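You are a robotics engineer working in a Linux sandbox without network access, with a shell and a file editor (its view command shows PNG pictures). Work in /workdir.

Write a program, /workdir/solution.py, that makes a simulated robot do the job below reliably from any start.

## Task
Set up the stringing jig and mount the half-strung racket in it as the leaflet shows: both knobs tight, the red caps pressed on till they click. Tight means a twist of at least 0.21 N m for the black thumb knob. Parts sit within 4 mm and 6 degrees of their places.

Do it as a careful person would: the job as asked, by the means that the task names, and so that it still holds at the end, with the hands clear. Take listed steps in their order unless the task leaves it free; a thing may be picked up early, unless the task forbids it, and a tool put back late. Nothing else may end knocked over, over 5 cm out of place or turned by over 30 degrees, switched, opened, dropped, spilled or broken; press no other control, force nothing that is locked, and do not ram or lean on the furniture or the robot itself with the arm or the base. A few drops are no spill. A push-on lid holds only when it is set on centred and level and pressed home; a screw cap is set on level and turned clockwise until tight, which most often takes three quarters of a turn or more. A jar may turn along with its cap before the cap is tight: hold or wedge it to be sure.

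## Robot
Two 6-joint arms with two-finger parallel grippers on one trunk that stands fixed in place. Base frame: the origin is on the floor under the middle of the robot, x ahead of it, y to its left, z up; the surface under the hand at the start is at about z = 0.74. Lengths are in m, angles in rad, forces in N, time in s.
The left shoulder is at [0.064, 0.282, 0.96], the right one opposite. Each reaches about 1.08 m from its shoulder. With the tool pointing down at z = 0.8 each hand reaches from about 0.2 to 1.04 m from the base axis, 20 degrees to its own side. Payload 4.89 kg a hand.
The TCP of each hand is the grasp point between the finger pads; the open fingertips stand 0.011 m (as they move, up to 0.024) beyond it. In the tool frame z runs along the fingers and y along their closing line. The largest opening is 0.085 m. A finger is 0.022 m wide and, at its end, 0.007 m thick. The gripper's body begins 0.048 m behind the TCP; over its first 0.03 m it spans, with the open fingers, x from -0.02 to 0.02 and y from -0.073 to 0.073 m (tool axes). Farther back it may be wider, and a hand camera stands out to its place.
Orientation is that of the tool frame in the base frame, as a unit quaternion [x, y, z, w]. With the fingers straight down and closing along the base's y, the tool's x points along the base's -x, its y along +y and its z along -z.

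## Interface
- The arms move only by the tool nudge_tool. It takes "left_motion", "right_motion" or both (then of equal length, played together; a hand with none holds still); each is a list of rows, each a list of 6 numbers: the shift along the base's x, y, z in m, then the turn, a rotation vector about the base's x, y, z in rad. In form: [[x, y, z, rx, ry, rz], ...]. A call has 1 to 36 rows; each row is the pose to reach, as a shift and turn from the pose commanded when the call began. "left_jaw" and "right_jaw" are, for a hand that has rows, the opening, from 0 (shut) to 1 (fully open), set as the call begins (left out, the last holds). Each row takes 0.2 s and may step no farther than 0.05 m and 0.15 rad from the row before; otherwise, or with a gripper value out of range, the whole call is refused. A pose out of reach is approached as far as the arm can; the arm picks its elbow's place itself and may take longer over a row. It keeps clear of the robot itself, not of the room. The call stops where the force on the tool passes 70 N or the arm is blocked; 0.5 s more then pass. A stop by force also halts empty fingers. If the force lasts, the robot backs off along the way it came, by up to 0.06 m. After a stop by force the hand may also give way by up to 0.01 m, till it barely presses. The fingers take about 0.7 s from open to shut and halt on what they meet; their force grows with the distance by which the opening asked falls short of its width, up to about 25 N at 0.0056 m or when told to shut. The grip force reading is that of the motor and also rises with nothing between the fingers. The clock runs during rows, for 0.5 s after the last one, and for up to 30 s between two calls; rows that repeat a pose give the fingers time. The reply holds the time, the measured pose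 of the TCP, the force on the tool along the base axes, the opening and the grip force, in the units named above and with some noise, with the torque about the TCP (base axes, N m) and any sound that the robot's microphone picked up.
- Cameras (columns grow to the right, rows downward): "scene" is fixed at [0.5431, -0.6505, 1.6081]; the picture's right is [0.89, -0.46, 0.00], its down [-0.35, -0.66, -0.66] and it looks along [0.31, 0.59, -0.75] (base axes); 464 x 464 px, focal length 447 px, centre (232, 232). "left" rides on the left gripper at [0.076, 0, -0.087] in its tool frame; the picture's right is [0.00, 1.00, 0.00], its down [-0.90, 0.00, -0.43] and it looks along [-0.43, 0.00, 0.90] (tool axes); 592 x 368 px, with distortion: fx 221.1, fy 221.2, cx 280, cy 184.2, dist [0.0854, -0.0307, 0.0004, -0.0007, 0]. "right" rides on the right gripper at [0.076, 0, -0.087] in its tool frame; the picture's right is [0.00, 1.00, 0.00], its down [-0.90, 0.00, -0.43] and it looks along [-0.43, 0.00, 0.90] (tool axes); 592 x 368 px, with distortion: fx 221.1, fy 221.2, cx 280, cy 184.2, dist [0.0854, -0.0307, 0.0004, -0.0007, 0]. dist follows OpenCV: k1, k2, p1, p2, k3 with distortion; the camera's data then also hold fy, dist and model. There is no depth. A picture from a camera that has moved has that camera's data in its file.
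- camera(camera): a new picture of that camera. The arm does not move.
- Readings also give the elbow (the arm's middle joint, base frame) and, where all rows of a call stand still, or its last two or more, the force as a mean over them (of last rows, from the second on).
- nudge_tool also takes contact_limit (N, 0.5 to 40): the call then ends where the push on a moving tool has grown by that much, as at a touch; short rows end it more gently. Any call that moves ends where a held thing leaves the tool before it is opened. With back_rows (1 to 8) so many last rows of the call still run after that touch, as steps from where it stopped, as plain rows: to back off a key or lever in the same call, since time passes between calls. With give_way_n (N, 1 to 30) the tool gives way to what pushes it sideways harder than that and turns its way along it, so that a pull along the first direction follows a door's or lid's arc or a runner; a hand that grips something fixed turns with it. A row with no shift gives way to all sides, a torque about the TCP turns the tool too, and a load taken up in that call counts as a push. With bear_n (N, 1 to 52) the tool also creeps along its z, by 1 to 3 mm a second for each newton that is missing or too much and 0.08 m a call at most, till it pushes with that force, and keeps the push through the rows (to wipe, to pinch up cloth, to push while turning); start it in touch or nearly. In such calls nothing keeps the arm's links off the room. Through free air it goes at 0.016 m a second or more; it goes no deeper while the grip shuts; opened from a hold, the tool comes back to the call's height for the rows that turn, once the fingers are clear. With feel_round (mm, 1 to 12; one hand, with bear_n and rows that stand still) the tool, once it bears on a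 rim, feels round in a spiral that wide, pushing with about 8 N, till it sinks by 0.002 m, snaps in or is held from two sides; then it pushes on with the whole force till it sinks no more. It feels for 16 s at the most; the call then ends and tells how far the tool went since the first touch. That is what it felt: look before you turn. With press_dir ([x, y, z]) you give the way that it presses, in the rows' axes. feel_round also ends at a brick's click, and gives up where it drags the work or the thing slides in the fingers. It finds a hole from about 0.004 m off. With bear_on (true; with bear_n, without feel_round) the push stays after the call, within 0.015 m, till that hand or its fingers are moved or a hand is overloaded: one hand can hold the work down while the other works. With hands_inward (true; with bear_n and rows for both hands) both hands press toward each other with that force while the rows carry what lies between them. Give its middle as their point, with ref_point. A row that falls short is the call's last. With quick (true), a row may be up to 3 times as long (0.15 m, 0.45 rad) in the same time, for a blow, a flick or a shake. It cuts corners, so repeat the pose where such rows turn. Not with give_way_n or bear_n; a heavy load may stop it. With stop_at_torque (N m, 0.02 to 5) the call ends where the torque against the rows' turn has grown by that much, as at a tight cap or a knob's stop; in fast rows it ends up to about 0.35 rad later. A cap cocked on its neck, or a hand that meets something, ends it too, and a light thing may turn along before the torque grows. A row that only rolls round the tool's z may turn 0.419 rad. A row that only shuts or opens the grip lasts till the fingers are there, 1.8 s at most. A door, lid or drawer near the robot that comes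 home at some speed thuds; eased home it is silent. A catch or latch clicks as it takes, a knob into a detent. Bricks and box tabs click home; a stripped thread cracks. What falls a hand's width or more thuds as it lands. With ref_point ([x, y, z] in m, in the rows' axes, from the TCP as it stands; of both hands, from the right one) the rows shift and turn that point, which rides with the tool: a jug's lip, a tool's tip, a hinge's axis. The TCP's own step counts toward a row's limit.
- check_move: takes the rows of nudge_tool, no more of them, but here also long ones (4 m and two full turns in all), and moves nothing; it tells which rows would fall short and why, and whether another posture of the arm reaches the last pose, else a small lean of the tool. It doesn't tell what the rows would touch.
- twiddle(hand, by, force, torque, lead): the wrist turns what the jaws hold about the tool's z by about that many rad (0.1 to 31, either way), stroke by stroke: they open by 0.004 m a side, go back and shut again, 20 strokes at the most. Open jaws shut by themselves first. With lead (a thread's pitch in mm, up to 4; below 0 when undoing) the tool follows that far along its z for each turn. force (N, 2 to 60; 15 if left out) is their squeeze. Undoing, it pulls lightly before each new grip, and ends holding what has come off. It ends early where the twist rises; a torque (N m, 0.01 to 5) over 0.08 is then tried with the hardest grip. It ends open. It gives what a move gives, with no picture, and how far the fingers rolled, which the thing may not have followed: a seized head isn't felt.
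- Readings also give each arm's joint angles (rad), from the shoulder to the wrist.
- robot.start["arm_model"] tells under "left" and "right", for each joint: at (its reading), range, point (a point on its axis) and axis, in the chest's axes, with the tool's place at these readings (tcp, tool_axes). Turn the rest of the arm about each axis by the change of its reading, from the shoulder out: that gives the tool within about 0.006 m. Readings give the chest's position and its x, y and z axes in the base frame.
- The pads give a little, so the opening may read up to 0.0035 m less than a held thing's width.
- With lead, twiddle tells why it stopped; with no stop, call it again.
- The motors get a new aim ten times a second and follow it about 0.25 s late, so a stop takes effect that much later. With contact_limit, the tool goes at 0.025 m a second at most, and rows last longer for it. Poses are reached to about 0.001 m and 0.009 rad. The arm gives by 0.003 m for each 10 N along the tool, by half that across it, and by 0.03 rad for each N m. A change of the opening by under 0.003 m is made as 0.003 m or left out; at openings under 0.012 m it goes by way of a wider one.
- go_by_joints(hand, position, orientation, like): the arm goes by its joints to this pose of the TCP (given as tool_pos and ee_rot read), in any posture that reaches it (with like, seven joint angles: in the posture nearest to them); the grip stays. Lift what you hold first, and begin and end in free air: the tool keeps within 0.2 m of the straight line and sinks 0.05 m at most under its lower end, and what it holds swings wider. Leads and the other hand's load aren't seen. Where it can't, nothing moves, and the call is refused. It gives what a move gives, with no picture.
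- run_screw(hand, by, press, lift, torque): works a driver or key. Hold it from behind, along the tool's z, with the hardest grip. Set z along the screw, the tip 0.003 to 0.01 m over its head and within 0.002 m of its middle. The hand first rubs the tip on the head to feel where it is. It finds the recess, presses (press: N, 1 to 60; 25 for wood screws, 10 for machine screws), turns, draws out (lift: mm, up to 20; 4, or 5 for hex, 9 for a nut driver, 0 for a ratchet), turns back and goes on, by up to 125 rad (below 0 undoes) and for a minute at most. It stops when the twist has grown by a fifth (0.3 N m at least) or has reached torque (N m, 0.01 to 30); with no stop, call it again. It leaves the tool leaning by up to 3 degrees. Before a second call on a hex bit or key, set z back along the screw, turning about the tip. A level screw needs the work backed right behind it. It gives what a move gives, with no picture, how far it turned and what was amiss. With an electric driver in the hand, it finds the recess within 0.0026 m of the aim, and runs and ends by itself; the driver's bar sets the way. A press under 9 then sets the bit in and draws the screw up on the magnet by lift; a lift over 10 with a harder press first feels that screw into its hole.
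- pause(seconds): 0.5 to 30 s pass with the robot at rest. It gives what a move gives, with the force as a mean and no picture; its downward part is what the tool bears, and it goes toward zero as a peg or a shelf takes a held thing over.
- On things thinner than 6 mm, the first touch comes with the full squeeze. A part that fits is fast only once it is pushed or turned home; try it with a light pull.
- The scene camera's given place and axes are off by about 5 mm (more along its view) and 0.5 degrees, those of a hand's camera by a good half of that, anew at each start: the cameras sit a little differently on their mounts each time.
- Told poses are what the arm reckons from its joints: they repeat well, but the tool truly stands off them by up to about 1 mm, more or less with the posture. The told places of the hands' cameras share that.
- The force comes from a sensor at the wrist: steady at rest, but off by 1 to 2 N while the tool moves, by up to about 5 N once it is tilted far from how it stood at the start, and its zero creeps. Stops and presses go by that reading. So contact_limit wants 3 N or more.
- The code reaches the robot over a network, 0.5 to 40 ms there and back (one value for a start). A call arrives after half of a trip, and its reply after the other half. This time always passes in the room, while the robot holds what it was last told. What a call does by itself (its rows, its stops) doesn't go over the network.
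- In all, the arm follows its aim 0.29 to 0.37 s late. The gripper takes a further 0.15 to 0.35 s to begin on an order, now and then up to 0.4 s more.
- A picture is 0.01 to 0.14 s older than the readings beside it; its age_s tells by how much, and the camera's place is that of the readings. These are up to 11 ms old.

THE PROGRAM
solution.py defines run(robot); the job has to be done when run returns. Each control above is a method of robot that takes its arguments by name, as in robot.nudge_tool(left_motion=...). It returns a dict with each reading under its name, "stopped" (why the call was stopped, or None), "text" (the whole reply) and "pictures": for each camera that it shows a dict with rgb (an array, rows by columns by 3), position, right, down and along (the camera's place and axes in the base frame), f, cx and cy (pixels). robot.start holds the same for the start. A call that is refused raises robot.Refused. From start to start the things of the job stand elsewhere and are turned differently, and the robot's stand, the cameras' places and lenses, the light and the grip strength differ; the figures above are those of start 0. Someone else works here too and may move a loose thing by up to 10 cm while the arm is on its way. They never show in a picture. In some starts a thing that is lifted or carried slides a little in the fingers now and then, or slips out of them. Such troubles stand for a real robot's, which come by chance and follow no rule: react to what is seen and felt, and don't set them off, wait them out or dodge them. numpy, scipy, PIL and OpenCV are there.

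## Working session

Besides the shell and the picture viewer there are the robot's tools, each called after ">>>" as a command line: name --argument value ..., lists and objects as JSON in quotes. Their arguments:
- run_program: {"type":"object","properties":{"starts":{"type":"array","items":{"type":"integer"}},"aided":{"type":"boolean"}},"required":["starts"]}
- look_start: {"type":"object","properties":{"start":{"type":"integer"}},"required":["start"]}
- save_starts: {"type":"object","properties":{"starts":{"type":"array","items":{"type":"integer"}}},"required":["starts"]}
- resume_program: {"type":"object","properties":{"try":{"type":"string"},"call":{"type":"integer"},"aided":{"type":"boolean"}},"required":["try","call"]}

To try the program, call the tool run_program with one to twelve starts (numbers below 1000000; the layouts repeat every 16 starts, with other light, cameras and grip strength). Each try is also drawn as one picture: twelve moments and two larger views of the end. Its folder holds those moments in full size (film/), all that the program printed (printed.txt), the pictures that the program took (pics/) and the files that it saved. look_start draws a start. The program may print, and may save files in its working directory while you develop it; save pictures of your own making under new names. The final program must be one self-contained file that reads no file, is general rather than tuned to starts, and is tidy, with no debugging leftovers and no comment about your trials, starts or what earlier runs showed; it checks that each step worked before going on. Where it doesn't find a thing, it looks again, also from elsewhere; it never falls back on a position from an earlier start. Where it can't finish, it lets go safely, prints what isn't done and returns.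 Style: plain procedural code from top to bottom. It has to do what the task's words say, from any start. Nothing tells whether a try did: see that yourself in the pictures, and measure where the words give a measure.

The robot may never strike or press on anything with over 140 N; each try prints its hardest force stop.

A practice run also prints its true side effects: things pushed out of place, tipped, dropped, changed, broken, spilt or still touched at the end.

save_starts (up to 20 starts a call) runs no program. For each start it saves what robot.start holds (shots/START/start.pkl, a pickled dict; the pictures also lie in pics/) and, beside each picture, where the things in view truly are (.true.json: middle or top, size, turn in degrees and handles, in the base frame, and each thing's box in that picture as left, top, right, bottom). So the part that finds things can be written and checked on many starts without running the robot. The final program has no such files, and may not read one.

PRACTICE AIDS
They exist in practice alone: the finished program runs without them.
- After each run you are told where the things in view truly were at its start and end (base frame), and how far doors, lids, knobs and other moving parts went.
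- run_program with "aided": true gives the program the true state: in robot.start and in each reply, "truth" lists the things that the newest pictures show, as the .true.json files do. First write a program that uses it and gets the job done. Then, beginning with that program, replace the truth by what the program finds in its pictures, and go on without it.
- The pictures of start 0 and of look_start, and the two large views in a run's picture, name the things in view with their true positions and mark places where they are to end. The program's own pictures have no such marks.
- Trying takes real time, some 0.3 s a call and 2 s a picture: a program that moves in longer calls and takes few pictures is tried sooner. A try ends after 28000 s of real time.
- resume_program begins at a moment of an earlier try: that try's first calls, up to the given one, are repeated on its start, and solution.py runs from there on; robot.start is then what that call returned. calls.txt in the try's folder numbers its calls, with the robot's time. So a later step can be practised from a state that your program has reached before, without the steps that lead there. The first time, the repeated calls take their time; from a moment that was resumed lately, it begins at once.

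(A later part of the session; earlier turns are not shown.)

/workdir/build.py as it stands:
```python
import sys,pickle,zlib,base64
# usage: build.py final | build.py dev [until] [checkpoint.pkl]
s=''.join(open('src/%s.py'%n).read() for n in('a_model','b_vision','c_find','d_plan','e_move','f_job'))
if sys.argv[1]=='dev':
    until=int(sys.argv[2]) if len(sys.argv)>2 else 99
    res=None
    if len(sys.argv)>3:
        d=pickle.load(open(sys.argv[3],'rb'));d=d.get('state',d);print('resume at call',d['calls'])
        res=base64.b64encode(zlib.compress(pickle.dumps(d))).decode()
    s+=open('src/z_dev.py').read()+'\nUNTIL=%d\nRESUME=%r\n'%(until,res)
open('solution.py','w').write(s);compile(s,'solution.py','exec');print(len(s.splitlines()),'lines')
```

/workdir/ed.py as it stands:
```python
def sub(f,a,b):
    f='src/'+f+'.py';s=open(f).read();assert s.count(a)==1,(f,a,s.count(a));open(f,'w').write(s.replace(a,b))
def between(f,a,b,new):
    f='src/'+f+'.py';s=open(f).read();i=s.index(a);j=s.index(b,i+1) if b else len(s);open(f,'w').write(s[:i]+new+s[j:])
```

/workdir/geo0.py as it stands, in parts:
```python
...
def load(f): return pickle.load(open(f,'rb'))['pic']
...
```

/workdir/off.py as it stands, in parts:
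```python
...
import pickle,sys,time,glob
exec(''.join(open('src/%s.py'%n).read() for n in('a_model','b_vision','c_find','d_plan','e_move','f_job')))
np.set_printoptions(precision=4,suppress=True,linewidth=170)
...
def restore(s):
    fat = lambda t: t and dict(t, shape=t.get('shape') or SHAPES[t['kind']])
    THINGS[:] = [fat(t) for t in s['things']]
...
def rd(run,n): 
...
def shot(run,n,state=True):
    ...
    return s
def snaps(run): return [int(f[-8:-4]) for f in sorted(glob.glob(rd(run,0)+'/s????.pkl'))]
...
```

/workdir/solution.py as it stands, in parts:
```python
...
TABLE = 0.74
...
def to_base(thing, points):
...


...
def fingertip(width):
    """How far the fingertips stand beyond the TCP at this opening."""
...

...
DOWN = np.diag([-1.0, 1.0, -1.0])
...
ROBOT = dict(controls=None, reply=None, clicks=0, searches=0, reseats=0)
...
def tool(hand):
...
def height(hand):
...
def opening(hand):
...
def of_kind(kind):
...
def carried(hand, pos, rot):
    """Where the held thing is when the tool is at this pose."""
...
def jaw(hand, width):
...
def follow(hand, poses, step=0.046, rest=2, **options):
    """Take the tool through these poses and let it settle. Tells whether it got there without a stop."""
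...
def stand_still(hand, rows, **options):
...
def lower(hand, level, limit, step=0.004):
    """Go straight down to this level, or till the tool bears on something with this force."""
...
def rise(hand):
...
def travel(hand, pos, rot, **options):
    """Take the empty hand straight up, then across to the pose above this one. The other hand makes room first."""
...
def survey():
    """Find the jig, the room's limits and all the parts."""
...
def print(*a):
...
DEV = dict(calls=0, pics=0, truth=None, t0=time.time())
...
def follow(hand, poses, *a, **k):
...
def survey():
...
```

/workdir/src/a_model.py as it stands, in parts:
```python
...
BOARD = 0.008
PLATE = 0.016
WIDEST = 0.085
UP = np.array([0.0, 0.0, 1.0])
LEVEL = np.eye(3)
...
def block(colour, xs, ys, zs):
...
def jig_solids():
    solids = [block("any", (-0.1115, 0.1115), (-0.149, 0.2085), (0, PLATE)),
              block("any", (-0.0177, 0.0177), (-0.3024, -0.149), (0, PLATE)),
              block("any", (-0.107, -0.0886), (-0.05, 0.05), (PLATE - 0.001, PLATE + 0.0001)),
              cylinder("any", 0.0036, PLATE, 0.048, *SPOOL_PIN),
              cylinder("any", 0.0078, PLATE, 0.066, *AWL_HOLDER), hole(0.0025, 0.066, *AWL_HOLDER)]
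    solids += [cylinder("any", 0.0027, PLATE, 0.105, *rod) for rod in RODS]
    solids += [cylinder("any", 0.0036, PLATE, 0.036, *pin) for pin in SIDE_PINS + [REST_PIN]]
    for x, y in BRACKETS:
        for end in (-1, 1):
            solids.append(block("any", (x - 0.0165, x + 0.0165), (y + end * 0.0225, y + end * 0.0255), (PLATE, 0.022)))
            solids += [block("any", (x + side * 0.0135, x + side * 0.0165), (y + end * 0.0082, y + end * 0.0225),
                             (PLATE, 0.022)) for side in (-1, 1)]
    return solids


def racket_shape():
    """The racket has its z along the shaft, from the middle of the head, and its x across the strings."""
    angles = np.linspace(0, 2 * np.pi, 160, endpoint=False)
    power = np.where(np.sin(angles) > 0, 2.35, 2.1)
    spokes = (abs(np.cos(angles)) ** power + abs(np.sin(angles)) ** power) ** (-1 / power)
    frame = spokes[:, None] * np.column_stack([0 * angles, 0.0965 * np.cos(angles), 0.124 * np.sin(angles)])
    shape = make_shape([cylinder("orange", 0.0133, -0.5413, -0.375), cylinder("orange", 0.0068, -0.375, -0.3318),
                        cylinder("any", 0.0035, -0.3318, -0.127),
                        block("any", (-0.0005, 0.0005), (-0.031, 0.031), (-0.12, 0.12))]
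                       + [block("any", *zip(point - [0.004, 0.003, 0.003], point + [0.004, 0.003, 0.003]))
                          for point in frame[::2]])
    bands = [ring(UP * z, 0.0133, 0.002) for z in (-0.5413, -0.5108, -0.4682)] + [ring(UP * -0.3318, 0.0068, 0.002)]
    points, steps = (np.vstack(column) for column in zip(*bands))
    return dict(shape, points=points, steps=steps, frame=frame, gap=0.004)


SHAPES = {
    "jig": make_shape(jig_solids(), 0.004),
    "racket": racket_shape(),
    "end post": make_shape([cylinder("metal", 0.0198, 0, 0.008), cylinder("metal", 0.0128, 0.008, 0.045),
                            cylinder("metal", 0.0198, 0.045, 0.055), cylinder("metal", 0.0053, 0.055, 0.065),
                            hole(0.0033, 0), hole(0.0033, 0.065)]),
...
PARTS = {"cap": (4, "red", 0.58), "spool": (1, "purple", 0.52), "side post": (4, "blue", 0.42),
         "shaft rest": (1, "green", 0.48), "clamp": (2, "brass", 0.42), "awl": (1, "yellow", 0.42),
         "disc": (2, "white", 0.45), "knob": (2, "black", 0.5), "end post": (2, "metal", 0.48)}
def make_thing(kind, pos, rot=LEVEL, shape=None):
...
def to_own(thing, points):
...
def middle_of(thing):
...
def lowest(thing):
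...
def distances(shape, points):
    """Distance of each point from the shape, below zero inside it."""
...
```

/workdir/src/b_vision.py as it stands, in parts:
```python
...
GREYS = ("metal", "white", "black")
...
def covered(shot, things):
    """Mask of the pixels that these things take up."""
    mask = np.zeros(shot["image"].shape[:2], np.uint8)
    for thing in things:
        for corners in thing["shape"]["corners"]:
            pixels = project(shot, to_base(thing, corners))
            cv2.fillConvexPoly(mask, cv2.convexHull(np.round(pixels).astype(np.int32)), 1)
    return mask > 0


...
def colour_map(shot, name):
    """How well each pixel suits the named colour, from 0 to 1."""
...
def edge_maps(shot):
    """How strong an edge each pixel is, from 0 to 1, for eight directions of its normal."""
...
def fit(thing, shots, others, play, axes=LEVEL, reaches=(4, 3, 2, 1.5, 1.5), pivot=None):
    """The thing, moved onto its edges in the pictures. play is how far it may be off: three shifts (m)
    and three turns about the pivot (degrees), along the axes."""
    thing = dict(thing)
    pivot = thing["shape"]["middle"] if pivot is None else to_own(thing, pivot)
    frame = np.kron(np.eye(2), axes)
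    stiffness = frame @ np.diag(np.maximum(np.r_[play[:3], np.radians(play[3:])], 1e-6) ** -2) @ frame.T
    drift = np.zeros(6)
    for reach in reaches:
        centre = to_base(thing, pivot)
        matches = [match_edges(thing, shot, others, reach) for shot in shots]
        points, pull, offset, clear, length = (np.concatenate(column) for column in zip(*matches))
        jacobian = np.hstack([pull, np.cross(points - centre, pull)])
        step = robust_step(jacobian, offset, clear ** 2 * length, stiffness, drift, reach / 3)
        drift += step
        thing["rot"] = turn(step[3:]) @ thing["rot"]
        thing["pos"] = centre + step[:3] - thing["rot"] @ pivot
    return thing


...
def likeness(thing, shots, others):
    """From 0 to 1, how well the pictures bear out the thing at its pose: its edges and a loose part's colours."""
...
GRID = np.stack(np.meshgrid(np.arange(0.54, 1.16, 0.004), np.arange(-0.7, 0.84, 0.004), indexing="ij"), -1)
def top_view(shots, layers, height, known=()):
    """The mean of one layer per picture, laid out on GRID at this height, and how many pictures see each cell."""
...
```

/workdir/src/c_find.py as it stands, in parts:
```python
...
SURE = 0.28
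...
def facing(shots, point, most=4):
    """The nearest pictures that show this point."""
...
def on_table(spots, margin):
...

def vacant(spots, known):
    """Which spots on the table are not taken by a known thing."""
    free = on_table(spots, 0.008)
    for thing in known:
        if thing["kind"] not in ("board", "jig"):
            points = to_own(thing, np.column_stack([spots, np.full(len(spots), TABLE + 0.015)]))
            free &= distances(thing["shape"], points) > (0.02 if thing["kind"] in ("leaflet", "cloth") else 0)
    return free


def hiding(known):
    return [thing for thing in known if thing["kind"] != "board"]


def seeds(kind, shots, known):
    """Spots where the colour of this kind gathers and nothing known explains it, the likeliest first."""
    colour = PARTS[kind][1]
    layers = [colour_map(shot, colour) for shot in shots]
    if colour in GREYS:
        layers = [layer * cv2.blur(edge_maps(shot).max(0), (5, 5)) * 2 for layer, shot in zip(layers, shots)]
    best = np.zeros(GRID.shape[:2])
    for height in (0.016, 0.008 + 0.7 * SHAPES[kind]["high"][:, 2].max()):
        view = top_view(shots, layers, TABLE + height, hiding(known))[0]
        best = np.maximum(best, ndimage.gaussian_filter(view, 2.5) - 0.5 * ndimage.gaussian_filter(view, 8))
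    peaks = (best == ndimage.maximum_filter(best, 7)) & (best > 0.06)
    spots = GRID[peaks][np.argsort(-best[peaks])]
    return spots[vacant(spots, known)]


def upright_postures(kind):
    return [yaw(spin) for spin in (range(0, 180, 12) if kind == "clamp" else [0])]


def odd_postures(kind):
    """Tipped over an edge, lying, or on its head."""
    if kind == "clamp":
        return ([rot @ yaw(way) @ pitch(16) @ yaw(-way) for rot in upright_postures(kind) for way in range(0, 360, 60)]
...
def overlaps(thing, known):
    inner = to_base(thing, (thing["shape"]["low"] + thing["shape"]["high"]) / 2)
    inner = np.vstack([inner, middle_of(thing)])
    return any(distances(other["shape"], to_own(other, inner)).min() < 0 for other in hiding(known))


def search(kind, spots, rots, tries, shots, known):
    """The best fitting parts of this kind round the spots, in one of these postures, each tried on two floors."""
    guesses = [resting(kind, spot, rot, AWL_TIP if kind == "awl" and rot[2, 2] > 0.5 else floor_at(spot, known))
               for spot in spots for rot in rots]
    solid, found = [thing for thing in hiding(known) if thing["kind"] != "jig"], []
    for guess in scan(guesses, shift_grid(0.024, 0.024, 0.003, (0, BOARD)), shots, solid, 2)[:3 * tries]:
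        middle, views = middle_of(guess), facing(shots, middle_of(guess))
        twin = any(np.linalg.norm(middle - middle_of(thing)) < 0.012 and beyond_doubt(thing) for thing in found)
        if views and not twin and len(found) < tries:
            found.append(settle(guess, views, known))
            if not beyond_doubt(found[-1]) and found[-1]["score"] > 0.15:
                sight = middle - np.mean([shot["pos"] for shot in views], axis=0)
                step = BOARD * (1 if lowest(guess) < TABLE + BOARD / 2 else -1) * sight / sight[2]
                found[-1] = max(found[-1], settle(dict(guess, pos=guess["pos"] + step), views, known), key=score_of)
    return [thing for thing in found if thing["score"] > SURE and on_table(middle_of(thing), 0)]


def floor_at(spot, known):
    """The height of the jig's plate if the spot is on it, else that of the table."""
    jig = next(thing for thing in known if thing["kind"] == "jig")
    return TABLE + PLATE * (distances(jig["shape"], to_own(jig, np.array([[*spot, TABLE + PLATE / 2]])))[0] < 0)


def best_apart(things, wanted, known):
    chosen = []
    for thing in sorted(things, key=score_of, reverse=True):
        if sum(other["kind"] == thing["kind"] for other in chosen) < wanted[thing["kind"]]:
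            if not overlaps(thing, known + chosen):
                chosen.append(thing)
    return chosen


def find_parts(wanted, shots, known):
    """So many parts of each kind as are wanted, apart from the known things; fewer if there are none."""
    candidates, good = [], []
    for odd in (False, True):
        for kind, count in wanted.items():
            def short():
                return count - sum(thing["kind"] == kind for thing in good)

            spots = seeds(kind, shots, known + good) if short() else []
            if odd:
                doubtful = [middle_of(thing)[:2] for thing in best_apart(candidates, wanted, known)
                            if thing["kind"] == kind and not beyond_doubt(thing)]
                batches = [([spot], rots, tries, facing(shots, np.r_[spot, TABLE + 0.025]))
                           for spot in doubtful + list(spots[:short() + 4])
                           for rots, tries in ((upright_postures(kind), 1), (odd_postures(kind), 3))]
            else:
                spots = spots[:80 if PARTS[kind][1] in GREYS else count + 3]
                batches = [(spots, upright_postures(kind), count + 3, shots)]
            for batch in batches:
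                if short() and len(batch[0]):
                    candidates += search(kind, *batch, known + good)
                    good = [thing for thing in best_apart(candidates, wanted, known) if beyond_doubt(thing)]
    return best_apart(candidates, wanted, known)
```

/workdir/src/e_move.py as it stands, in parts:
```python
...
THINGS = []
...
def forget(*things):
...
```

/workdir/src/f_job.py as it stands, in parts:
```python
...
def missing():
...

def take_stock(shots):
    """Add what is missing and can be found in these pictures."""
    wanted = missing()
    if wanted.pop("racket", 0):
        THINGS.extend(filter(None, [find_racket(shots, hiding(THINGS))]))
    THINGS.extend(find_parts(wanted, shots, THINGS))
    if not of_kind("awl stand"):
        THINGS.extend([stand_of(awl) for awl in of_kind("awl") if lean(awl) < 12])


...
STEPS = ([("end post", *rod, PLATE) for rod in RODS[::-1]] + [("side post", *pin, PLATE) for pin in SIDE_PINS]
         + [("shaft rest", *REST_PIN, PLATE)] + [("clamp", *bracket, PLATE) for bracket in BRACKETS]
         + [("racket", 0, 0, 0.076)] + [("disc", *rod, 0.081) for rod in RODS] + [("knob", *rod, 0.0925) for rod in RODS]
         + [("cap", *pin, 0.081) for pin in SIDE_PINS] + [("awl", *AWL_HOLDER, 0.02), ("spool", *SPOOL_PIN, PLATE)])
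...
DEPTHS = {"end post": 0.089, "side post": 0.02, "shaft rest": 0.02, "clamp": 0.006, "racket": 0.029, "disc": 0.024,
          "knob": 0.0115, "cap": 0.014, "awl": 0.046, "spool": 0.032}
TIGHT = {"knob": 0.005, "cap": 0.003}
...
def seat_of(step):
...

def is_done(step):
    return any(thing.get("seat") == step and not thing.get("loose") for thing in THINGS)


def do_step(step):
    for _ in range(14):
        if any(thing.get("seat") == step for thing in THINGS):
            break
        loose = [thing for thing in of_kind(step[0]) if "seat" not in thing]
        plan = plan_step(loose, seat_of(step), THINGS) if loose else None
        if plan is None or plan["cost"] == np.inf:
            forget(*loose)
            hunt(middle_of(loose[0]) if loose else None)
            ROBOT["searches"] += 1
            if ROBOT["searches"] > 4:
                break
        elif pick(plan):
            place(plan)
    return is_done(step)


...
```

```bash
cd /workdir && sed -n 815,880p runs/014_start73/log.txt | grep -v miss | cut -c1-170; sed -n 695,750p runs/014_start64/log.txt | grep -v miss | cut -c1-170
```

```text
  #356 t1047 nudge l n16  -> [0.42   0.3601 1.0597] w0.0385 F[ 0.2 -0.4  0. ] T[ 0.07 -0.01  0.04] 
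  #357 t1049 nudge r n9 {'right_jaw': 0.447} -> [ 0.6512 -0.3933  0.9105] w0.0385 F[ 0.1 -1.  -0.4] T[ 0.14 -0.01  0.09] 
  #358 snap right
   shown cap 0.91 views 1.0 lean 0.0 
  #359 t1051 nudge r n6  -> [ 0.6505 -0.3944  0.8106] w0.0385 F[-0.4 -1.6 -1.3] T[ 0.21 -0.13  0.13] 
  #360 snap right
   shown cap 0.88 views 1.0 lean 0.0 
  #361 t1053 nudge r n3  -> [ 0.6496 -0.3931  0.8107] w0.0385 F[ 0.3 -1.1 -0.9] T[ 0.17 -0.01  0.07] 
  #362 t1055 nudge r n8 {'contact_limit': 5} -> [ 0.6498 -0.3929  0.7818] w0.0385 F[ 0.5 -1.  -0.8] T[0.15 0.04 0.09] 
  #363 t1057 nudge r n4 {'right_jaw': 0.0} -> [ 0.6497 -0.393   0.7806] w0.0297 F[ 0.9 -1.4 -0.8] T[0.19 0.09 0.1 ] 
 picked score 0.78 
   carry 25 25 25 25 25 25 25 25 25 25 31 47 63 79 95 97 97 102 118 127 127 119 103 113 113 113 via [ 0.7427 -0.2904  0.7979]
  #364 t1061 nudge r n28  -> [ 0.7768 -0.2482  0.8172] w0.0000 F[ 0.6 -1.8 -1.1] T[0.25 0.   0.1 ] stopped in row 12 (right hand): the held thing left the tool
  #365 t1063 nudge r n4 {'right_jaw': 0.447} -> [ 0.7766 -0.2481  0.8173] w0.0381 F[ 0.4 -2.1 -0.5] T[0.29 0.03 0.13] 
  #366 t1065 nudge r n7  -> [ 0.7761 -0.2471  0.9105] w0.0381 F[ 0.  -1.2 -1.2] T[ 0.16 -0.08  0.07] 
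!! HUNT cap                                                              [ 0.7768 -0.2482  0.8172]
  #367 t1068 nudge r n10 {'right_jaw': 1.0} -> [ 0.7169 -0.308   0.9194] w0.0847 F[0.9 0.1 0.7] T[-0.03  0.14  0.02] 
  #368 snap right
  #369 t1072 nudge r n15 {'right_jaw': 1.0} -> [ 0.8274 -0.3084  0.9207] w0.0847 F[ 0.6 -2.3 -0.1] T[ 0.34  0.07 -0.01] 
  #370 snap right
  #371 t1076 nudge r n16 {'right_jaw': 1.0} -> [ 0.8264 -0.1883  0.9195] w0.0847 F[ 1.2 -2.2  0.8] T[0.32 0.16 0.04] 
  #372 snap right
  #373 t1080 nudge r n14 {'right_jaw': 1.0} -> [ 0.7171 -0.1876  0.9196] w0.0847 F[ 1.7 -2.4  0.4] T[0.35 0.23 0.  ] 
  #374 snap right
   after hunt {}
 !! NOT PLACED cap 
PICK cap at [ 0.7455 -0.29    0.7568] lean 0 by right tilt 22 cost 0.8 to ('cap', 0.0921, -0.0713, 0.081)
  #375 t1084 nudge r n9 {'right_jaw': 0.447} -> [ 0.7406 -0.2904  0.9116] w0.0381 F[-0.3 -1.  -1.4] T[ 0.15 -0.11  0.1 ] 
  #376 snap right
   shown cap 0.90 views 1.0 lean 0.0 
  #377 t1087 nudge r n6  -> [ 0.7408 -0.2907  0.8108] w0.0381 F[-0.2 -1.6 -1.1] T[ 0.23 -0.09  0.12] 
  #378 snap right
   shown cap 0.89 views 1.0 lean 0.0 
  #379 t1088 nudge r n3  -> [ 0.7402 -0.2893  0.8107] w0.0381 F[ 0.2 -1.6 -0.6] T[ 0.25 -0.01  0.12] 
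  #380 t1091 nudge r n8 {'contact_limit': 5} -> [ 0.7404 -0.29    0.7805] w0.0381 F[-0.5 -1.4 -0.1] T[ 0.18 -0.07  0.12] 
  #381 t1092 nudge r n4 {'right_jaw': 0.0} -> [ 0.7404 -0.29    0.7805] w0.0290 F[-0.4 -1.3 -0.4] T[ 0.18 -0.08  0.11] 
 picked score 0.82 
   carry 25 25 25 31 47 63 79 95 97 97 97 103 115 115 111 98 111 113 113 via [ 0.8043 -0.2162  0.8519]
  #382 t1098 nudge r n21  -> [ 0.9439 -0.0362  0.8848] w0.0290 F[ 0.4 -1.3 -0.6] T[0.17 0.01 0.1 ] 
  #383 snap right
   load moved [0.1 0.  0.4] mm [-0.   0.1  0. ] deg like 0.52 
   jig moved [-0.3 -0.6] mm at [0.8557 0.0352 0.74  ] yaw 0.20
  #384 t1100 nudge r n4  -> [ 0.9443 -0.0381  0.8758] w0.0290 F[ 0.4 -1.3 -1.6] T[ 0.19 -0.05  0.1 ] 
  #385 snap right
   load moved [-0.1  0.  -0.3] mm [-0.   0.2  0. ] deg like 0.47 
   jig moved [0.1 0.2] mm at [0.8558 0.0354 0.74  ] yaw 0.19
  #386 t1102 nudge r n4  -> [ 0.9435 -0.0373  0.8746] w0.0290 F[ 0.  -1.  -0.7] T[ 0.15 -0.05  0.09] 
  #387 t1104 nudge r n10 {'contact_limit': 4} -> [ 0.9433 -0.0366  0.8629] w0.0290 F[-1.3  0.  -0.1] T[ 0.26 -0.06  0.11] 
   left to go 0.1 
  #313 t685 nudge l n4 {'left_jaw': 0.588} -> [0.858  0.143  0.8482] w0.0508 F[0.  0.4 0.3] T[-0.12 -0.03  0.03] 
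  #314 t687 nudge l n5  -> [0.858 0.143 0.911] w0.0508 F[-0.2  0.7  0. ] T[-0.14 -0.07  0.01] 
  #315 snap left
   shown disc 0.58 views 1.0 lean 0.3 err [-0.1  0.4 -0.3] tilt 0.3/1
 placed err [ 0.2  0.6 -0.3] tilt 0.0/1
STEP 12 ('knob', 0.0, -0.111, 0.0925) after call 315, 1479s (moves 1020, cam 159)
PICK knob at [0.9304 0.3847 0.7597] lean 0 by left tilt 8 cost 1.8 to [0.714  0.096  0.7393]
  #316 t695 nudge l n22 {'left_jaw': 0.471} -> [0.9293 0.3849 0.9035] w0.0408 F[ 0.1 -0.9  0. ] T[ 0.12 -0.04 -0.02] 
  #317 snap left
   shown knob 0.72 views 1.0 lean 0.0 err [ 0.2  1.  -0.3] tilt 0.0/0
   shown knob 0.71 views 1.0 lean 0.0 no truth near
  #318 t698 nudge l n6  -> [0.93   0.3852 0.8113] w0.0408 F[ 0.3 -0.5  0.7] T[0.08 0.01 0.  ] 
  #319 snap left
   shown knob 0.07 views 1.0 lean 0.0 no truth near
!! HUNT knob                                                              [0.9302 0.385  0.7597]
  #320 t700 nudge l n7  -> [0.9301 0.3853 0.9031] w0.0408 F[ 0.1 -0.2 -0.4] T[ 0.02 -0.02  0.  ] 
  #321 t702 nudge l n7 {'left_jaw': 1.0} -> [0.87   0.3242 0.9196] w0.0848 F[0.4 0.  0.5] T[-0.01  0.03  0.01] 
  #322 snap left
  #323 t706 nudge l n15 {'left_jaw': 1.0} -> [0.9613 0.3252 0.9189] w0.0848 F[-0.6 -0.6 -0.3] T[ 0.06 -0.11 -0.01] 
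  #324 snap left
  #325 t710 nudge l n16 {'left_jaw': 1.0} -> [0.9611 0.4455 0.9192] w0.0848 F[-0.2 -0.6 -0.1] T[ 0.06 -0.09  0.  ] 
  #326 snap left
  #327 t714 nudge l n15 {'left_jaw': 1.0} -> [0.8701 0.4449 0.9198] w0.0848 F[ 0.9 -0.3  0.2] T[0.03 0.09 0.  ] 
  #328 snap left
   shown knob 0.71 views 4.0 lean 0.0 no truth near
   after hunt {}
 !! NOT PICKED knob                                                             score 0.51 no truth near
PICK knob at [0.8754 0.3778 0.7597] lean 0 by left tilt 0 cost 1.8 to [0.714  0.096  0.7393]
  #329 t724 nudge l n17 {'left_jaw': 0.471} -> [0.8755 0.3776 0.8985] w0.0396 F[ 0.3 -0.3 -0.1] T[ 0.01  0.   -0.01] 
  #330 snap left
   shown knob 0.73 views 1.0 lean 0.0 no truth near
   shown awl 0.40 views 0.3 lean 0.0 err [-0.5  1.4 -0. ] tilt 0.0/0
   shown knob 0.67 views 1.0 lean 0.0 err [ 0.   0.8 -0.4] tilt 0.0/0
  #331 t727 nudge l n5  -> [0.8751 0.3779 0.8092] w0.0396 F[-0.3 -0.1  0.6] T[ 0.   -0.07  0.02] 
  #332 snap left
   shown knob 0.77 views 1.0 lean 0.0 no truth near
   shown knob 0.53 views 1.0 lean 0.0 err [ 0.   0.8 -0.4] tilt 0.0/0
  #333 t728 nudge l n3  -> [0.8753 0.3779 0.8104] w0.0396 F[0.7 0.1 0.7] T[-0.04  0.05  0.01] 
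  #334 t731 nudge l n9 {'contact_limit': 5} -> [0.876  0.3776 0.7809] w0.0396 F[-0.2 -0.7  0.2] T[ 0.08 -0.05  0.01] 
  #335 t733 nudge l n4 {'left_jaw': 0.0} -> [0.876  0.3775 0.781 ] w0.0320 F[ 0.2 -0.6  0.7] T[ 0.07 -0.03  0.01] 
 picked score 0.53 no truth near
   carry 50 50 50 50 50 34 18 17 17 17 17 33 33 33 33 33 33 17 17 17 17 via [0.7765 0.3165 0.7898]
  #336 t740 nudge l n24  -> [0.7144 0.096  0.7893] w0.0320 F[ 0.3 -0.2 -0.1] T[-0.01  0.02  0.01] 
```

```bash
cd /workdir && python build.py dev 0 runs/014_start64/cp00.pkl && cat >> solution.py <<'E'

def run(robot):
    ROBOT.update(controls=robot, reply=robot.start, clicks=0, searches=0, reseats=0)
    survey()
    racket = of_kind('racket')[0]
    for y, z in ((0, 0), (0.055, 0), (0.02, 0.06), (-0.06, 0.02)):
        p = to_base(racket, np.array([0, y, z]))
        travel('left', p, DOWN, left_jaw=0.0)
        follow('left', [(np.r_[p[:2], TABLE + 0.05], DOWN)])
        lower('left', TABLE + 0.01, 3, 0.002)
        builtins.print(y, z, p, height('left') - fingertip(0) - TABLE, ROBOT['reply']['left_force'])
    rise('left')
E
```

```text
resume at call 40
1866 lines
```

>>> run_program --starts '[64]' --aided true

```text
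start 64: the program ran to its end; ended at 39 s after 18 calls; force stops 0; side effects: none; picture: runs/015_start64/film.png
truly, at the start (base frame, m): stringing jig base middle [0.858, -0.011, 0.793], turned -90.0 degrees; silver end post middle [0.768, -0.215, 0.78], turned -90.0 degrees; white clamp disc middle [0.971, 0.523, 0.754], turned -144.0 degrees; silver end post middle [0.843, -0.327, 0.759], turned -85.0 degrees; white clamp disc middle [0.958, 0.453, 0.754], turned -90.0 degrees; blue side post middle [0.708, -0.206, 0.787], turned -90.0 degrees; blue side post middle [0.708, -0.262, 0.787], turned -90.0 degrees; blue side post middle [0.708, -0.318, 0.787], turned -90.0 degrees; blue side post middle [0.842, -0.4, 0.754], turned 86.0 degrees; brass string clamp middle [0.651, -0.22, 0.777], turned -90.0 degrees; brass string clamp middle [0.723, -0.396, 0.777], turned 59.0 degrees; green shaft rest middle [0.88, -0.354, 0.768], turned 9.0 degrees; purple string spool middle [0.885, 0.324, 0.761], turned -90.0 degrees; yellow setting awl middle [0.955, 0.305, 0.801], turned -90.0 degrees; half-strung racket middle [0.685, 0.19, 0.751], turned -7.0 degrees; black thumb knob middle [0.93, 0.384, 0.76], turned 47.0 degrees
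truly, at the end (base frame, m): stringing jig base middle [0.858, -0.011, 0.793], turned -90.0 degrees; silver end post middle [0.768, -0.215, 0.78], turned -90.0 degrees; white clamp disc middle [0.971, 0.523, 0.754], turned -144.0 degrees; silver end post middle [0.843, -0.327, 0.759], turned -85.0 degrees; white clamp disc middle [0.958, 0.453, 0.754], turned -90.0 degrees; blue side post middle [0.708, -0.206, 0.787], turned -90.0 degrees; blue side post middle [0.708, -0.262, 0.787], turned -90.0 degrees; blue side post middle [0.708, -0.318, 0.787], turned -90.0 degrees; blue side post middle [0.842, -0.4, 0.754], turned 86.0 degrees; brass string clamp middle [0.651, -0.22, 0.777], turned -90.0 degrees; brass string clamp middle [0.723, -0.396, 0.777], turned 59.0 degrees; green shaft rest middle [0.88, -0.354, 0.768], turned 9.0 degrees; purple string spool middle [0.885, 0.324, 0.761], turned -90.0 degrees; yellow setting awl middle [0.955, 0.305, 0.801], turned -90.0 degrees; half-strung racket middle [0.685, 0.19, 0.751], turned -7.0 degrees; black thumb knob middle [0.93, 0.384, 0.76], turned 47.0 degrees
0 0 [0.7102 0.3957 0.7472] 0.006883219244700589 [-0.2, -0.5, 1.7]
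0.055 0 [0.6556 0.4024 0.7472] -0.000816780755299451 [-0.4, -0.1, 1.4]
0.02 0.06 [0.6977 0.4577 0.7463] 0.005583219244700621 [-0.5, -0.5, 1.6]
-0.06 0.02 [0.7722 0.4082 0.7469] -0.000816780755299451 [-0.3, -0.4, 1.3]
```

```bash
cd /workdir && cp -r src v/src_014 && python - <<'E'
from ed import *
sub('a_model','''    solids = [block("any", (-0.1115, 0.1115), (-0.149, 0.2085), (0, PLATE)),
              block("any", (-0.0177, 0.0177), (-0.3024, -0.149), (0, PLATE)),''','''    solids = [block("floor", (-0.1115, 0.1115), (-0.149, 0.2085), (0, PLATE)),
              block("floor", (-0.0177, 0.0177), (-0.3024, -0.149), (0, PLATE)),''')
sub('a_model','block("any", (-0.0005, 0.0005), (-0.031','block("floor", (-0.0005, 0.0005), (-0.031')
sub('a_model','PLATE = 0.016\n','PLATE = 0.016\nSTRINGS = 0.076\n')
sub('f_job','("racket", 0, 0, 0.076)','("racket", 0, 0, STRINGS)')
sub('b_vision','''    """Mask of the pixels that these things take up."""
    mask = np.zeros(shot["image"].shape[:2], np.uint8)
    for thing in things:
        for corners in thing["shape"]["corners"]:
''','''    """Mask of the pixels that these things take up, but for the floors on which a part may lie."""
    mask = np.zeros(shot["image"].shape[:2], np.uint8)
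    for thing in things:
        for corners in itertools.compress(thing["shape"]["corners"], thing["shape"]["colours"] != "floor"):
''')
between('c_find','def vacant','def hiding(','''def vacant(points, known):
    """Which of these points over the table are not taken by a known thing."""
    free = on_table(points, 0.008)
    for thing in known:
        if thing["kind"] not in ("board", "jig"):
            free &= distances(thing["shape"], to_own(thing, points)) > 0.02 * (thing["kind"] in ("leaflet", "cloth"))
    return free


''')
between('c_find','def seeds','def upright_postures','''def seeds(kind, shots, known):
    """Points over the table or a raised racket where the colour of this kind gathers unexplained, the likeliest first."""
    colour, tall = PARTS[kind][1], SHAPES[kind]["high"][:, 2].max()
    layers = [colour_map(shot, colour) for shot in shots]
    if colour in GREYS:
        layers = [layer * cv2.blur(edge_maps(shot).max(0), (5, 5)) * 2 for layer, shot in zip(layers, shots)]
    raised_rackets = [thing for thing in known if thing["kind"] == "racket" and "seat" in thing]
    found = []
    for racket in [None] + raised_rackets:
        floor, best = TABLE + STRINGS * bool(racket), np.zeros(GRID.shape[:2])
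        for height in (0.016, 0.008 + 0.7 * tall):
            view = top_view(shots, layers, floor + height, hiding(known))[0]
            best = np.maximum(best, ndimage.gaussian_filter(view, 2.5) - 0.5 * ndimage.gaussian_filter(view, 8))
        peaks = (best == ndimage.maximum_filter(best, 7)) & (best > 0.06)
        rows = np.column_stack([GRID[peaks], np.full(peaks.sum(), floor + 0.015), best[peaks]])
        found.append(rows[distances(racket["shape"], to_own(racket, rows[:, :3])) < 0.025] if racket else rows)
    found = np.vstack(found)
    points = found[np.argsort(-found[:, 3]), :3]
    return points[vacant(points, known)]


''')
between('c_find','def floor_at','def best_apart','''def floor_at(point, known):
    """The height of what a part at this point would lie on: the strings, the jig's plate or the table."""
    if point[2] > TABLE + STRINGS:
        return TABLE + STRINGS
    jig = next(thing for thing in known if thing["kind"] == "jig")
    return TABLE + PLATE * (distances(jig["shape"], to_own(jig, np.array([[*point[:2], TABLE + PLATE / 2]])))[0] < 0)


''')
sub('c_find','doubtful = [middle_of(thing)[:2] for','doubtful = [middle_of(thing) for')
sub('c_find','facing(shots, np.r_[spot, TABLE + 0.025]))','facing(shots, spot + 0.01 * UP))')
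sub('c_find','to_own(other, inner)).min() < 0 for','to_own(other, inner)).min() < -0.0006 for')
sub('c_find','''                step = BOARD * (1 if lowest(guess) < TABLE + BOARD / 2 else -1) * sight / sight[2]''','''                step = BOARD * (1 if lowest(guess) < floor_at(middle, known) + BOARD / 2 else -1) * sight / sight[2]''')
sub('f_job','''def take_stock(shots):
    """Add what is missing and can be found in these pictures."""
    wanted = missing()
''','''def find_on_seat(step, shots):
    """Add the part if it has dropped onto this seat. It counts as loose unless it has slid all the way home."""
    kind, seat, known = step[0], seat_of(step), hiding(THINGS)
    fits = [fit(make_thing(kind, seat["pos"] + UP * lift, seat["rot"]), shots, known, (0.001, 0.001, 0.003, 3, 3, 3))
            for lift in np.arange(0, DEPTHS[kind], 0.005)]
    best = max((dict(thing, score=likeness(thing, shots, known), square=True) for thing in fits), key=score_of)
    if best["score"] > 0.75 * PARTS[kind][2]:
        THINGS.append(best if kind in TIGHT or np.linalg.norm(middle_of(best) - middle_of(seat)) > 0.002 else seat)


def take_stock(shots):
    """Add what is missing and can be found in these pictures."""
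    step = next(itertools.filterfalse(is_filled, STEPS), [None])
    if step[0] in PARTS and step[0] in missing() and facing(shots, middle_of(seat_of(step))):
        find_on_seat(step, facing(shots, middle_of(seat_of(step))))
    wanted = missing()
''')
sub('f_job','''def is_done(step):
''','''def is_filled(step):
    return any(thing.get("seat") == step for thing in THINGS)


def is_done(step):
''')
sub('f_job','''        if any(thing.get("seat") == step for thing in THINGS):
            break''','''        if is_filled(step):
            break''')
E
cat t11.py
cat > t22.py <<'E'
# seat check: scores on empty and on filled seats
from off import *
import re,off
def sc(step,shots):
    kind, seat, known = step[0], seat_of(step), hiding(THINGS)
    fits = [fit(make_thing(kind, seat["pos"] + UP * lift, seat["rot"]), shots, known, (0.001, 0.001, 0.003, 3, 3, 3)) for lift in np.arange(0, DEPTHS[kind], 0.005)]
    b=max((dict(thing, score=likeness(thing, shots, known), square=True) for thing in fits), key=score_of)
    return '%s %.2f/%.2f@%.1f'%(kind,b['score'],0.75*PARTS[kind][2],1000*np.linalg.norm(middle_of(b)-middle_of(seat)))
for r in sys.argv[1:]:
    L=open(rd(r,0)+'/log.txt').read()
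    # survey: empty jig
    ns=snaps(r)
    S=[shot(r,n) for n in ns if n<40];restore(pickle.load(open(rd(r,0)+'/cp00.pkl','rb')))
    print(r,'empty',[sc(st,facing(S,middle_of(seat_of(st)))) for st in STEPS if st[0] in('end post','side post','shaft rest','clamp','awl','spool')])
    n=int(re.search(r'STEP 10 .*?after call (\d+)',L).group(1))
    S=[shot(r,k) for k in [k for k in ns if k<=n][-4:]]
    print('  empty',[sc(st,facing(S,middle_of(seat_of(st)))) for st in STEPS if st[0] in('disc','knob','cap','awl','spool')])
    out=[]
    for st in STEPS[:9]:
        keep=list(THINGS);forget(*[t for t in THINGS if t.get('seat')==st]);v=facing(S,middle_of(seat_of(st)))
        if v: out.append(sc(st,v))
        THINGS[:]=keep
    print('  full',out)
    S=[shot(r,k) for k in ([456,458,460,462] if r=='014:58' else ns[-2:])];out=[]
    for st in STEPS[12:]:
        keep=list(THINGS);forget(*[t for t in THINGS if t.get('seat')==st]);out.append(sc(st,facing(S,middle_of(seat_of(st)))));THINGS[:]=keep
    print('  full',out)
E
(python t22.py 014:58 014:62 014:63 > v/d1.txt 2>&1 & python t22.py 014:64 014:70 014:73 > v/d2.txt 2>&1; wait; cat v/d1.txt v/d2.txt)
```

```text
from off import *
# redo the survey offline from saved shots and report
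for a in sys.argv[1:]:
    d=rd(a,0);st=pickle.load(open(d+'/cp00.pkl','rb'));restore(st)
    S=[shot(a,n,False) for n in snaps(a) if 2<n<=st['calls']]
    t0=time.time()
    THINGS[:]=[t for t in THINGS if t['kind'] in('jig','leaflet','board','cloth')]
    take_stock(S)
    st2=dict(st,things=[{k:v for k,v in t.items() if k!='shape' or v is not SHAPES.get(t['kind'])} for t in THINGS])
    pickle.dump(st2,open(d+'/cp00.pkl','wb'))
    truth=S[0]['truth'];out=[]
    for t in THINGS:
        if t['kind'] in PARTS:
            c=[x for x in truth or [] if x['name'].startswith(NAMES[t['kind']])]
            x=min(c,key=lambda x:np.linalg.norm(x['centre']-middle_of(t))) if c else None
            e=np.linalg.norm(x['centre']-middle_of(t)) if x else 1
            bad=(len(c)==PARTS[t['kind']][0] or e<0.02) and (e>0.003 or abs(x['tilt']-min(lean(t),180-lean(t)))>5)
            if bad or not beyond_doubt(t) or lean(t)>40 or not t['square'] and lean(t)<8:
                out.append('%s%s s%.0f%s l%.0f%s'%('BAD ' if bad else '',t['kind'],100*t['score'],'q'*t['square'],lean(t),' e%.0f t%d'%(e*1000,x['tilt']) if bad else ''))
    print(a,'%.0fs'%(time.time()-t0),missing() or '',' | '.join(out),flush=True)
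014:58 empty ['end post 0.08/0.36@79.0', 'end post 0.07/0.36@25.8', 'side post 0.03/0.32@15.7', 'side post 0.01/0.32@10.2', 'side post 0.02/0.32@15.5', 'side post 0.01/0.32@15.0', 'shaft rest 0.01/0.36@10.3', 'clamp 0.00/0.32@2.6', 'clamp 0.00/0.32@4.3', 'awl 0.00/0.32@1.1', 'spool 0.00/0.39@0.2']
  empty ['disc 0.07/0.34@1.2', 'disc 0.07/0.34@0.5', 'knob 0.03/0.38@5.7', 'knob 0.09/0.38@0.8', 'cap 0.01/0.43@6.1', 'cap 0.01/0.43@7.8', 'cap 0.00/0.43@2.2', 'cap 0.00/0.43@0.6', 'awl 0.00/0.32@2.2', 'spool 0.00/0.39@1.5']
  full ['end post 0.52/0.36@1.4', 'end post 0.48/0.36@1.4', 'side post 0.61/0.32@1.3', 'side post 0.66/0.32@1.6', 'side post 0.52/0.32@1.1', 'side post 0.61/0.32@2.2', 'clamp 0.56/0.32@1.6', 'clamp 0.00/0.32@0.0']
Traceback (most recent call last):
  File "/workdir/t22.py", line 26, in <module>
    keep=list(THINGS);forget(*[t for t in THINGS if t.get('seat')==st]);out.append(sc(st,facing(S,middle_of(seat_of(st)))));THINGS[:]=keep
                                                                                   ~~^^^^^^^^^^^^^^^^^^^^^^^^^^^^^^^^^^^^^
  File "/workdir/t22.py", line 6, in sc
    fits = [fit(make_thing(kind, seat["pos"] + UP * lift, seat["rot"]), shots, known, (0.001, 0.001, 0.003, 3, 3, 3)) for lift in np.arange(0, DEPTHS[kind], 0.005)]
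            ~~~^^^^^^^^^^^^^^^^^^^^^^^^^^^^^^^^^^^^^^^^^^^^^^^^^^^^^^^^^^^^^^^^^^^^^^^^^^^^^^^^^^^^^^^^^^^^^^^^^^^^^^
  File "<string>", line 449, in fit
ValueError: not enough values to unpack (expected 5, got 0)
014:64 empty ['end post 0.08/0.36@79.4', 'end post 0.09/0.36@86.6', 'side post 0.02/0.32@16.0', 'side post 0.02/0.32@11.0', 'side post 0.02/0.32@4.9', 'side post 0.02/0.32@16.0', 'shaft rest 0.01/0.36@9.7', 'clamp 0.00/0.32@1.8', 'clamp 0.00/0.32@4.0', 'awl 0.00/0.32@1.0', 'spool 0.00/0.39@0.3']
  empty ['disc 0.06/0.34@0.9', 'disc 0.08/0.34@1.1', 'knob 0.03/0.38@8.9', 'knob 0.09/0.38@5.7', 'cap 0.00/0.43@7.3', 'cap 0.00/0.43@1.2', 'cap 0.00/0.43@1.4', 'cap 0.00/0.43@2.3', 'awl 0.00/0.32@0.3', 'spool 0.00/0.39@0.3']
  full ['end post 0.47/0.36@3.7', 'end post 0.43/0.36@2.0', 'side post 0.44/0.32@2.0', 'side post 0.60/0.32@2.0', 'side post 0.45/0.32@1.9', 'side post 0.51/0.32@3.1', 'clamp 0.47/0.32@3.1', 'clamp 0.09/0.32@4.6']
Traceback (most recent call last):
  File "/workdir/t22.py", line 26, in <module>
    keep=list(THINGS);forget(*[t for t in THINGS if t.get('seat')==st]);out.append(sc(st,facing(S,middle_of(seat_of(st)))));THINGS[:]=keep
                                                                                   ~~^^^^^^^^^^^^^^^^^^^^^^^^^^^^^^^^^^^^^
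  File "/workdir/t22.py", line 6, in sc
    fits = [fit(make_thing(kind, seat["pos"] + UP * lift, seat["rot"]), shots, known, (0.001, 0.001, 0.003, 3, 3, 3)) for lift in np.arange(0, DEPTHS[kind], 0.005)]
            ~~~^^^^^^^^^^^^^^^^^^^^^^^^^^^^^^^^^^^^^^^^^^^^^^^^^^^^^^^^^^^^^^^^^^^^^^^^^^^^^^^^^^^^^^^^^^^^^^^^^^^^^^
  File "<string>", line 449, in fit
ValueError: not enough values to unpack (expected 5, got 0)
```

```bash
cd /workdir && python - <<'E'
from ed import *
sub('b_vision','''    drift = np.zeros(6)
    for reach in reaches:
''','''    drift = np.zeros(6)
    for reach in reaches if shots else ():
''')
between('f_job','def find_on_seat','    wanted = missing()','''def find_on_seat(step, shots):
    """Add the part if it has dropped onto this seat. It counts as loose unless it has slid all the way home."""
    kind, seat, known = step[0], seat_of(step), hiding(THINGS)
    shots = facing(shots, middle_of(seat))
    fits = [fit(make_thing(kind, seat["pos"] + UP * lift, seat["rot"]), shots, known, (0.001, 0.001, 0.003, 3, 3, 3))
            for lift in np.arange(0, DEPTHS[kind], 0.005)]
    best = max((dict(thing, score=likeness(thing, shots, known), square=True) for thing in fits), key=score_of)
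    if best["score"] > SURE:
        THINGS.append(best if kind in TIGHT or middle_of(best)[2] > middle_of(seat)[2] + 0.002 else seat)


def take_stock(shots):
    """Add what is missing and can be found in these pictures."""
    step = next(itertools.filterfalse(is_filled, STEPS), [None])
    if step[0] in PARTS and step[0] in missing():
        find_on_seat(step, shots)
''')
E
sed -i "s/1000\*np.linalg.norm(middle_of(b)-middle_of(seat))/1000*(middle_of(b)-middle_of(seat))[2]/; /print(r,'empty'/d" t22.py
(python t22.py 014:58 014:62 014:63 > v/d1.txt 2>&1 & python t22.py 014:64 014:70 014:73 > v/d2.txt 2>&1; wait; cat v/d1.txt v/d2.txt | grep full)
sed -i "s/^    pickle.dump(st2.*//" t11.py
(timeout 500 python t11.py 014:58 014:62 014:63 010:30 012:33 010:24 012:37 013:55 > v/d1.txt 2>&1 & timeout 500 python t11.py 014:64 014:70 014:73 013:36 013:44 013:45 010:27 009:18 009:19 > v/d2.txt 2>&1; wait; cat v/d1.txt v/d2.txt)
```

```text
  full ['end post 0.52/0.36@1.3', 'end post 0.48/0.36@-1.2', 'side post 0.61/0.32@0.1', 'side post 0.66/0.32@-0.4', 'side post 0.52/0.32@0.0', 'side post 0.61/0.32@-0.4', 'clamp 0.56/0.32@1.5', 'clamp 0.00/0.32@0.0']
  full ['knob 0.00/0.38@0.0', 'knob 0.71/0.38@0.0', 'cap 0.84/0.43@0.3', 'cap 0.00/0.43@0.0', 'cap 0.74/0.43@0.6', 'cap 0.68/0.43@0.7', 'awl 0.54/0.32@-1.0', 'spool 0.00/0.39@-1.2']
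  full ['end post 0.55/0.36@3.4', 'end post 0.39/0.36@1.6', 'side post 0.52/0.32@1.1', 'side post 0.61/0.32@-0.0', 'side post 0.44/0.32@0.7', 'side post 0.45/0.32@-0.7', 'clamp 0.52/0.32@3.0', 'clamp 0.00/0.32@0.0']
  full ['knob 0.58/0.38@0.4', 'knob 0.00/0.38@0.0', 'cap 0.87/0.43@-0.1', 'cap 0.86/0.43@0.1', 'cap 0.70/0.43@-0.3', 'cap 0.00/0.43@0.0', 'awl 0.00/0.32@0.0', 'spool 0.60/0.39@-1.4']
  full ['end post 0.48/0.36@0.1', 'end post 0.41/0.36@-1.2', 'side post 0.57/0.32@0.3', 'side post 0.61/0.32@-0.2', 'side post 0.47/0.32@-1.0', 'side post 0.57/0.32@-0.5', 'clamp 0.54/0.32@0.5', 'clamp 0.12/0.32@4.9']
  full ['knob 0.64/0.38@2.1', 'knob 0.00/0.38@0.0', 'cap 0.88/0.43@0.5', 'cap 0.86/0.43@1.2', 'cap 0.60/0.43@-1.0', 'cap 0.43/0.43@-1.5', 'awl 0.00/0.32@0.0', 'spool 0.57/0.39@-1.6']
  full ['end post 0.47/0.36@3.7', 'end post 0.43/0.36@-1.5', 'side post 0.44/0.32@1.4', 'side post 0.60/0.32@-0.7', 'side post 0.45/0.32@0.6', 'side post 0.51/0.32@-0.7', 'clamp 0.47/0.32@2.9', 'clamp 0.09/0.32@4.6']
  full ['knob 0.64/0.38@0.6', 'knob 0.00/0.38@0.0', 'cap 0.87/0.43@0.1', 'cap 0.84/0.43@0.5', 'cap 0.58/0.43@-1.5', 'cap 0.00/0.43@0.0', 'awl 0.00/0.32@0.0', 'spool 0.53/0.39@-2.0']
  full ['end post 0.53/0.36@0.9', 'end post 0.40/0.36@0.0', 'side post 0.53/0.32@1.0', 'side post 0.63/0.32@-0.5', 'side post 0.49/0.32@-0.6', 'side post 0.55/0.32@-0.7', 'clamp 0.53/0.32@1.5', 'clamp 0.10/0.32@4.6']
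  full ['knob 0.58/0.38@-0.1', 'knob 0.66/0.38@-0.2', 'cap 0.61/0.43@-0.6', 'cap 0.00/0.43@0.0', 'cap 0.83/0.43@-0.2', 'cap 0.71/0.43@0.2', 'awl 0.41/0.32@-0.9', 'spool 0.81/0.39@-1.0']
  full ['end post 0.50/0.36@1.0', 'end post 0.53/0.36@-0.1', 'side post 0.61/0.32@-0.0', 'side post 0.64/0.32@0.1', 'side post 0.55/0.32@-0.5', 'side post 0.61/0.32@0.0', 'clamp 0.55/0.32@1.5', 'clamp 0.11/0.32@4.1']
  full ['knob 0.62/0.38@0.4', 'knob 0.00/0.38@0.0', 'cap 0.83/0.43@-0.3', 'cap 0.80/0.43@0.2', 'cap 0.67/0.43@-0.6', 'cap 0.53/0.43@-0.3', 'awl 0.00/0.32@0.0', 'spool 0.56/0.39@-1.0']
Still running in the background as job /tmp/bash_jobs.1000/da5c907ea8c8 (pid 5967).
```

```bash
sleep 100; cd /workdir; cat v/d1.txt v/d2.txt
```

```text
014:58 63s  side post s63q l90 | knob s56q l90
014:62 97s  side post s61q l90 | knob s58q l90 | clamp s41q l0 | side post s40q l0
014:63 59s  knob s54q l90
010:30 210s  knob s58q l90 | cap s56q l0 | side post s52q l90 | end post s47q l0 | end post s43q l0 | clamp s40q l0 | clamp s39q l0 | side post s39q l0 | BAD side post s36q l0 e3 t0 | side post s34q l0
012:33 53s  
014:64 64s  side post s71q l90 | end post s66q l90
014:70 83s  shaft rest s70q l87 | disc s37 l11
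014:73 147s  end post s46q l0 | shaft rest s45q l87 | end post s44q l0 | side post s41q l0 | side post s40q l0 | side post s39q l0
013:36 66s  side post s73q l90 | side post s67q l90
013:44 60s  knob s57q l90
013:45 56s  
```

```bash
cd /workdir && cat > src/z_drop.py <<'E'

# ---- practice only: let go of parts on purpose to exercise the recovery
RNG = np.random.default_rng()
_holds, _let_go, _carry2, _sink2, _do_step2 = holds, let_go, carry, sink, do_step
def holds(hand):
    return not DEV.get('lost') and _holds(hand)
def let_go(hand):
    DEV['lost'] = False
    _let_go(hand)
def drop(hand, where):
    t = carried(hand, *tool(hand))
    print('!! DROP %s %s' % (t['kind'], where) + ' ' * 50, middle_of(t), 'height %.0f' % (1000 * (lowest(t) - TABLE)))
    stand_still(hand, 4, **jaw(hand, opening(hand) + 0.005))
    DEV['lost'], DEV['drop'] = True, None
    return False
def carry(hand, pos, rot):
    global follow
    if DEV.get('drop') != 'way':
        return _carry2(hand, pos, rot)
    inner = follow
    follow = lambda h, poses, *a, **k: inner(h, poses[:1 + int(RNG.uniform(0.3, 1) * (len(poses) - 1))], *a, **k)
    try:
        _carry2(hand, pos, rot)
    finally:
        follow = inner
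    return drop(hand, 'way')
def sink(hand, kind, level):
    return drop(hand, 'seat') if DEV.get('drop') == 'seat' else _sink2(hand, kind, level)
def do_step(step):
    if is_done(step) or step in DEV.setdefault('failed', []):
        return True
    if step[0] == 'cap' and any(f[0] == 'side post' and f[1:3] == step[1:3] for f in DEV['failed']):
        return True
    DEV['drop'] = RNG.choice([None, 'way', 'seat'], p=(0.5, 0.33, 0.17))
    ROBOT['searches'] = 3
    if not _do_step2(step):
        DEV['failed'].append(step)
        return step[0] not in ('racket', 'end post')
    return True
E
python build.py dev && cat src/z_drop.py >> solution.py
```

```text
1892 lines
```

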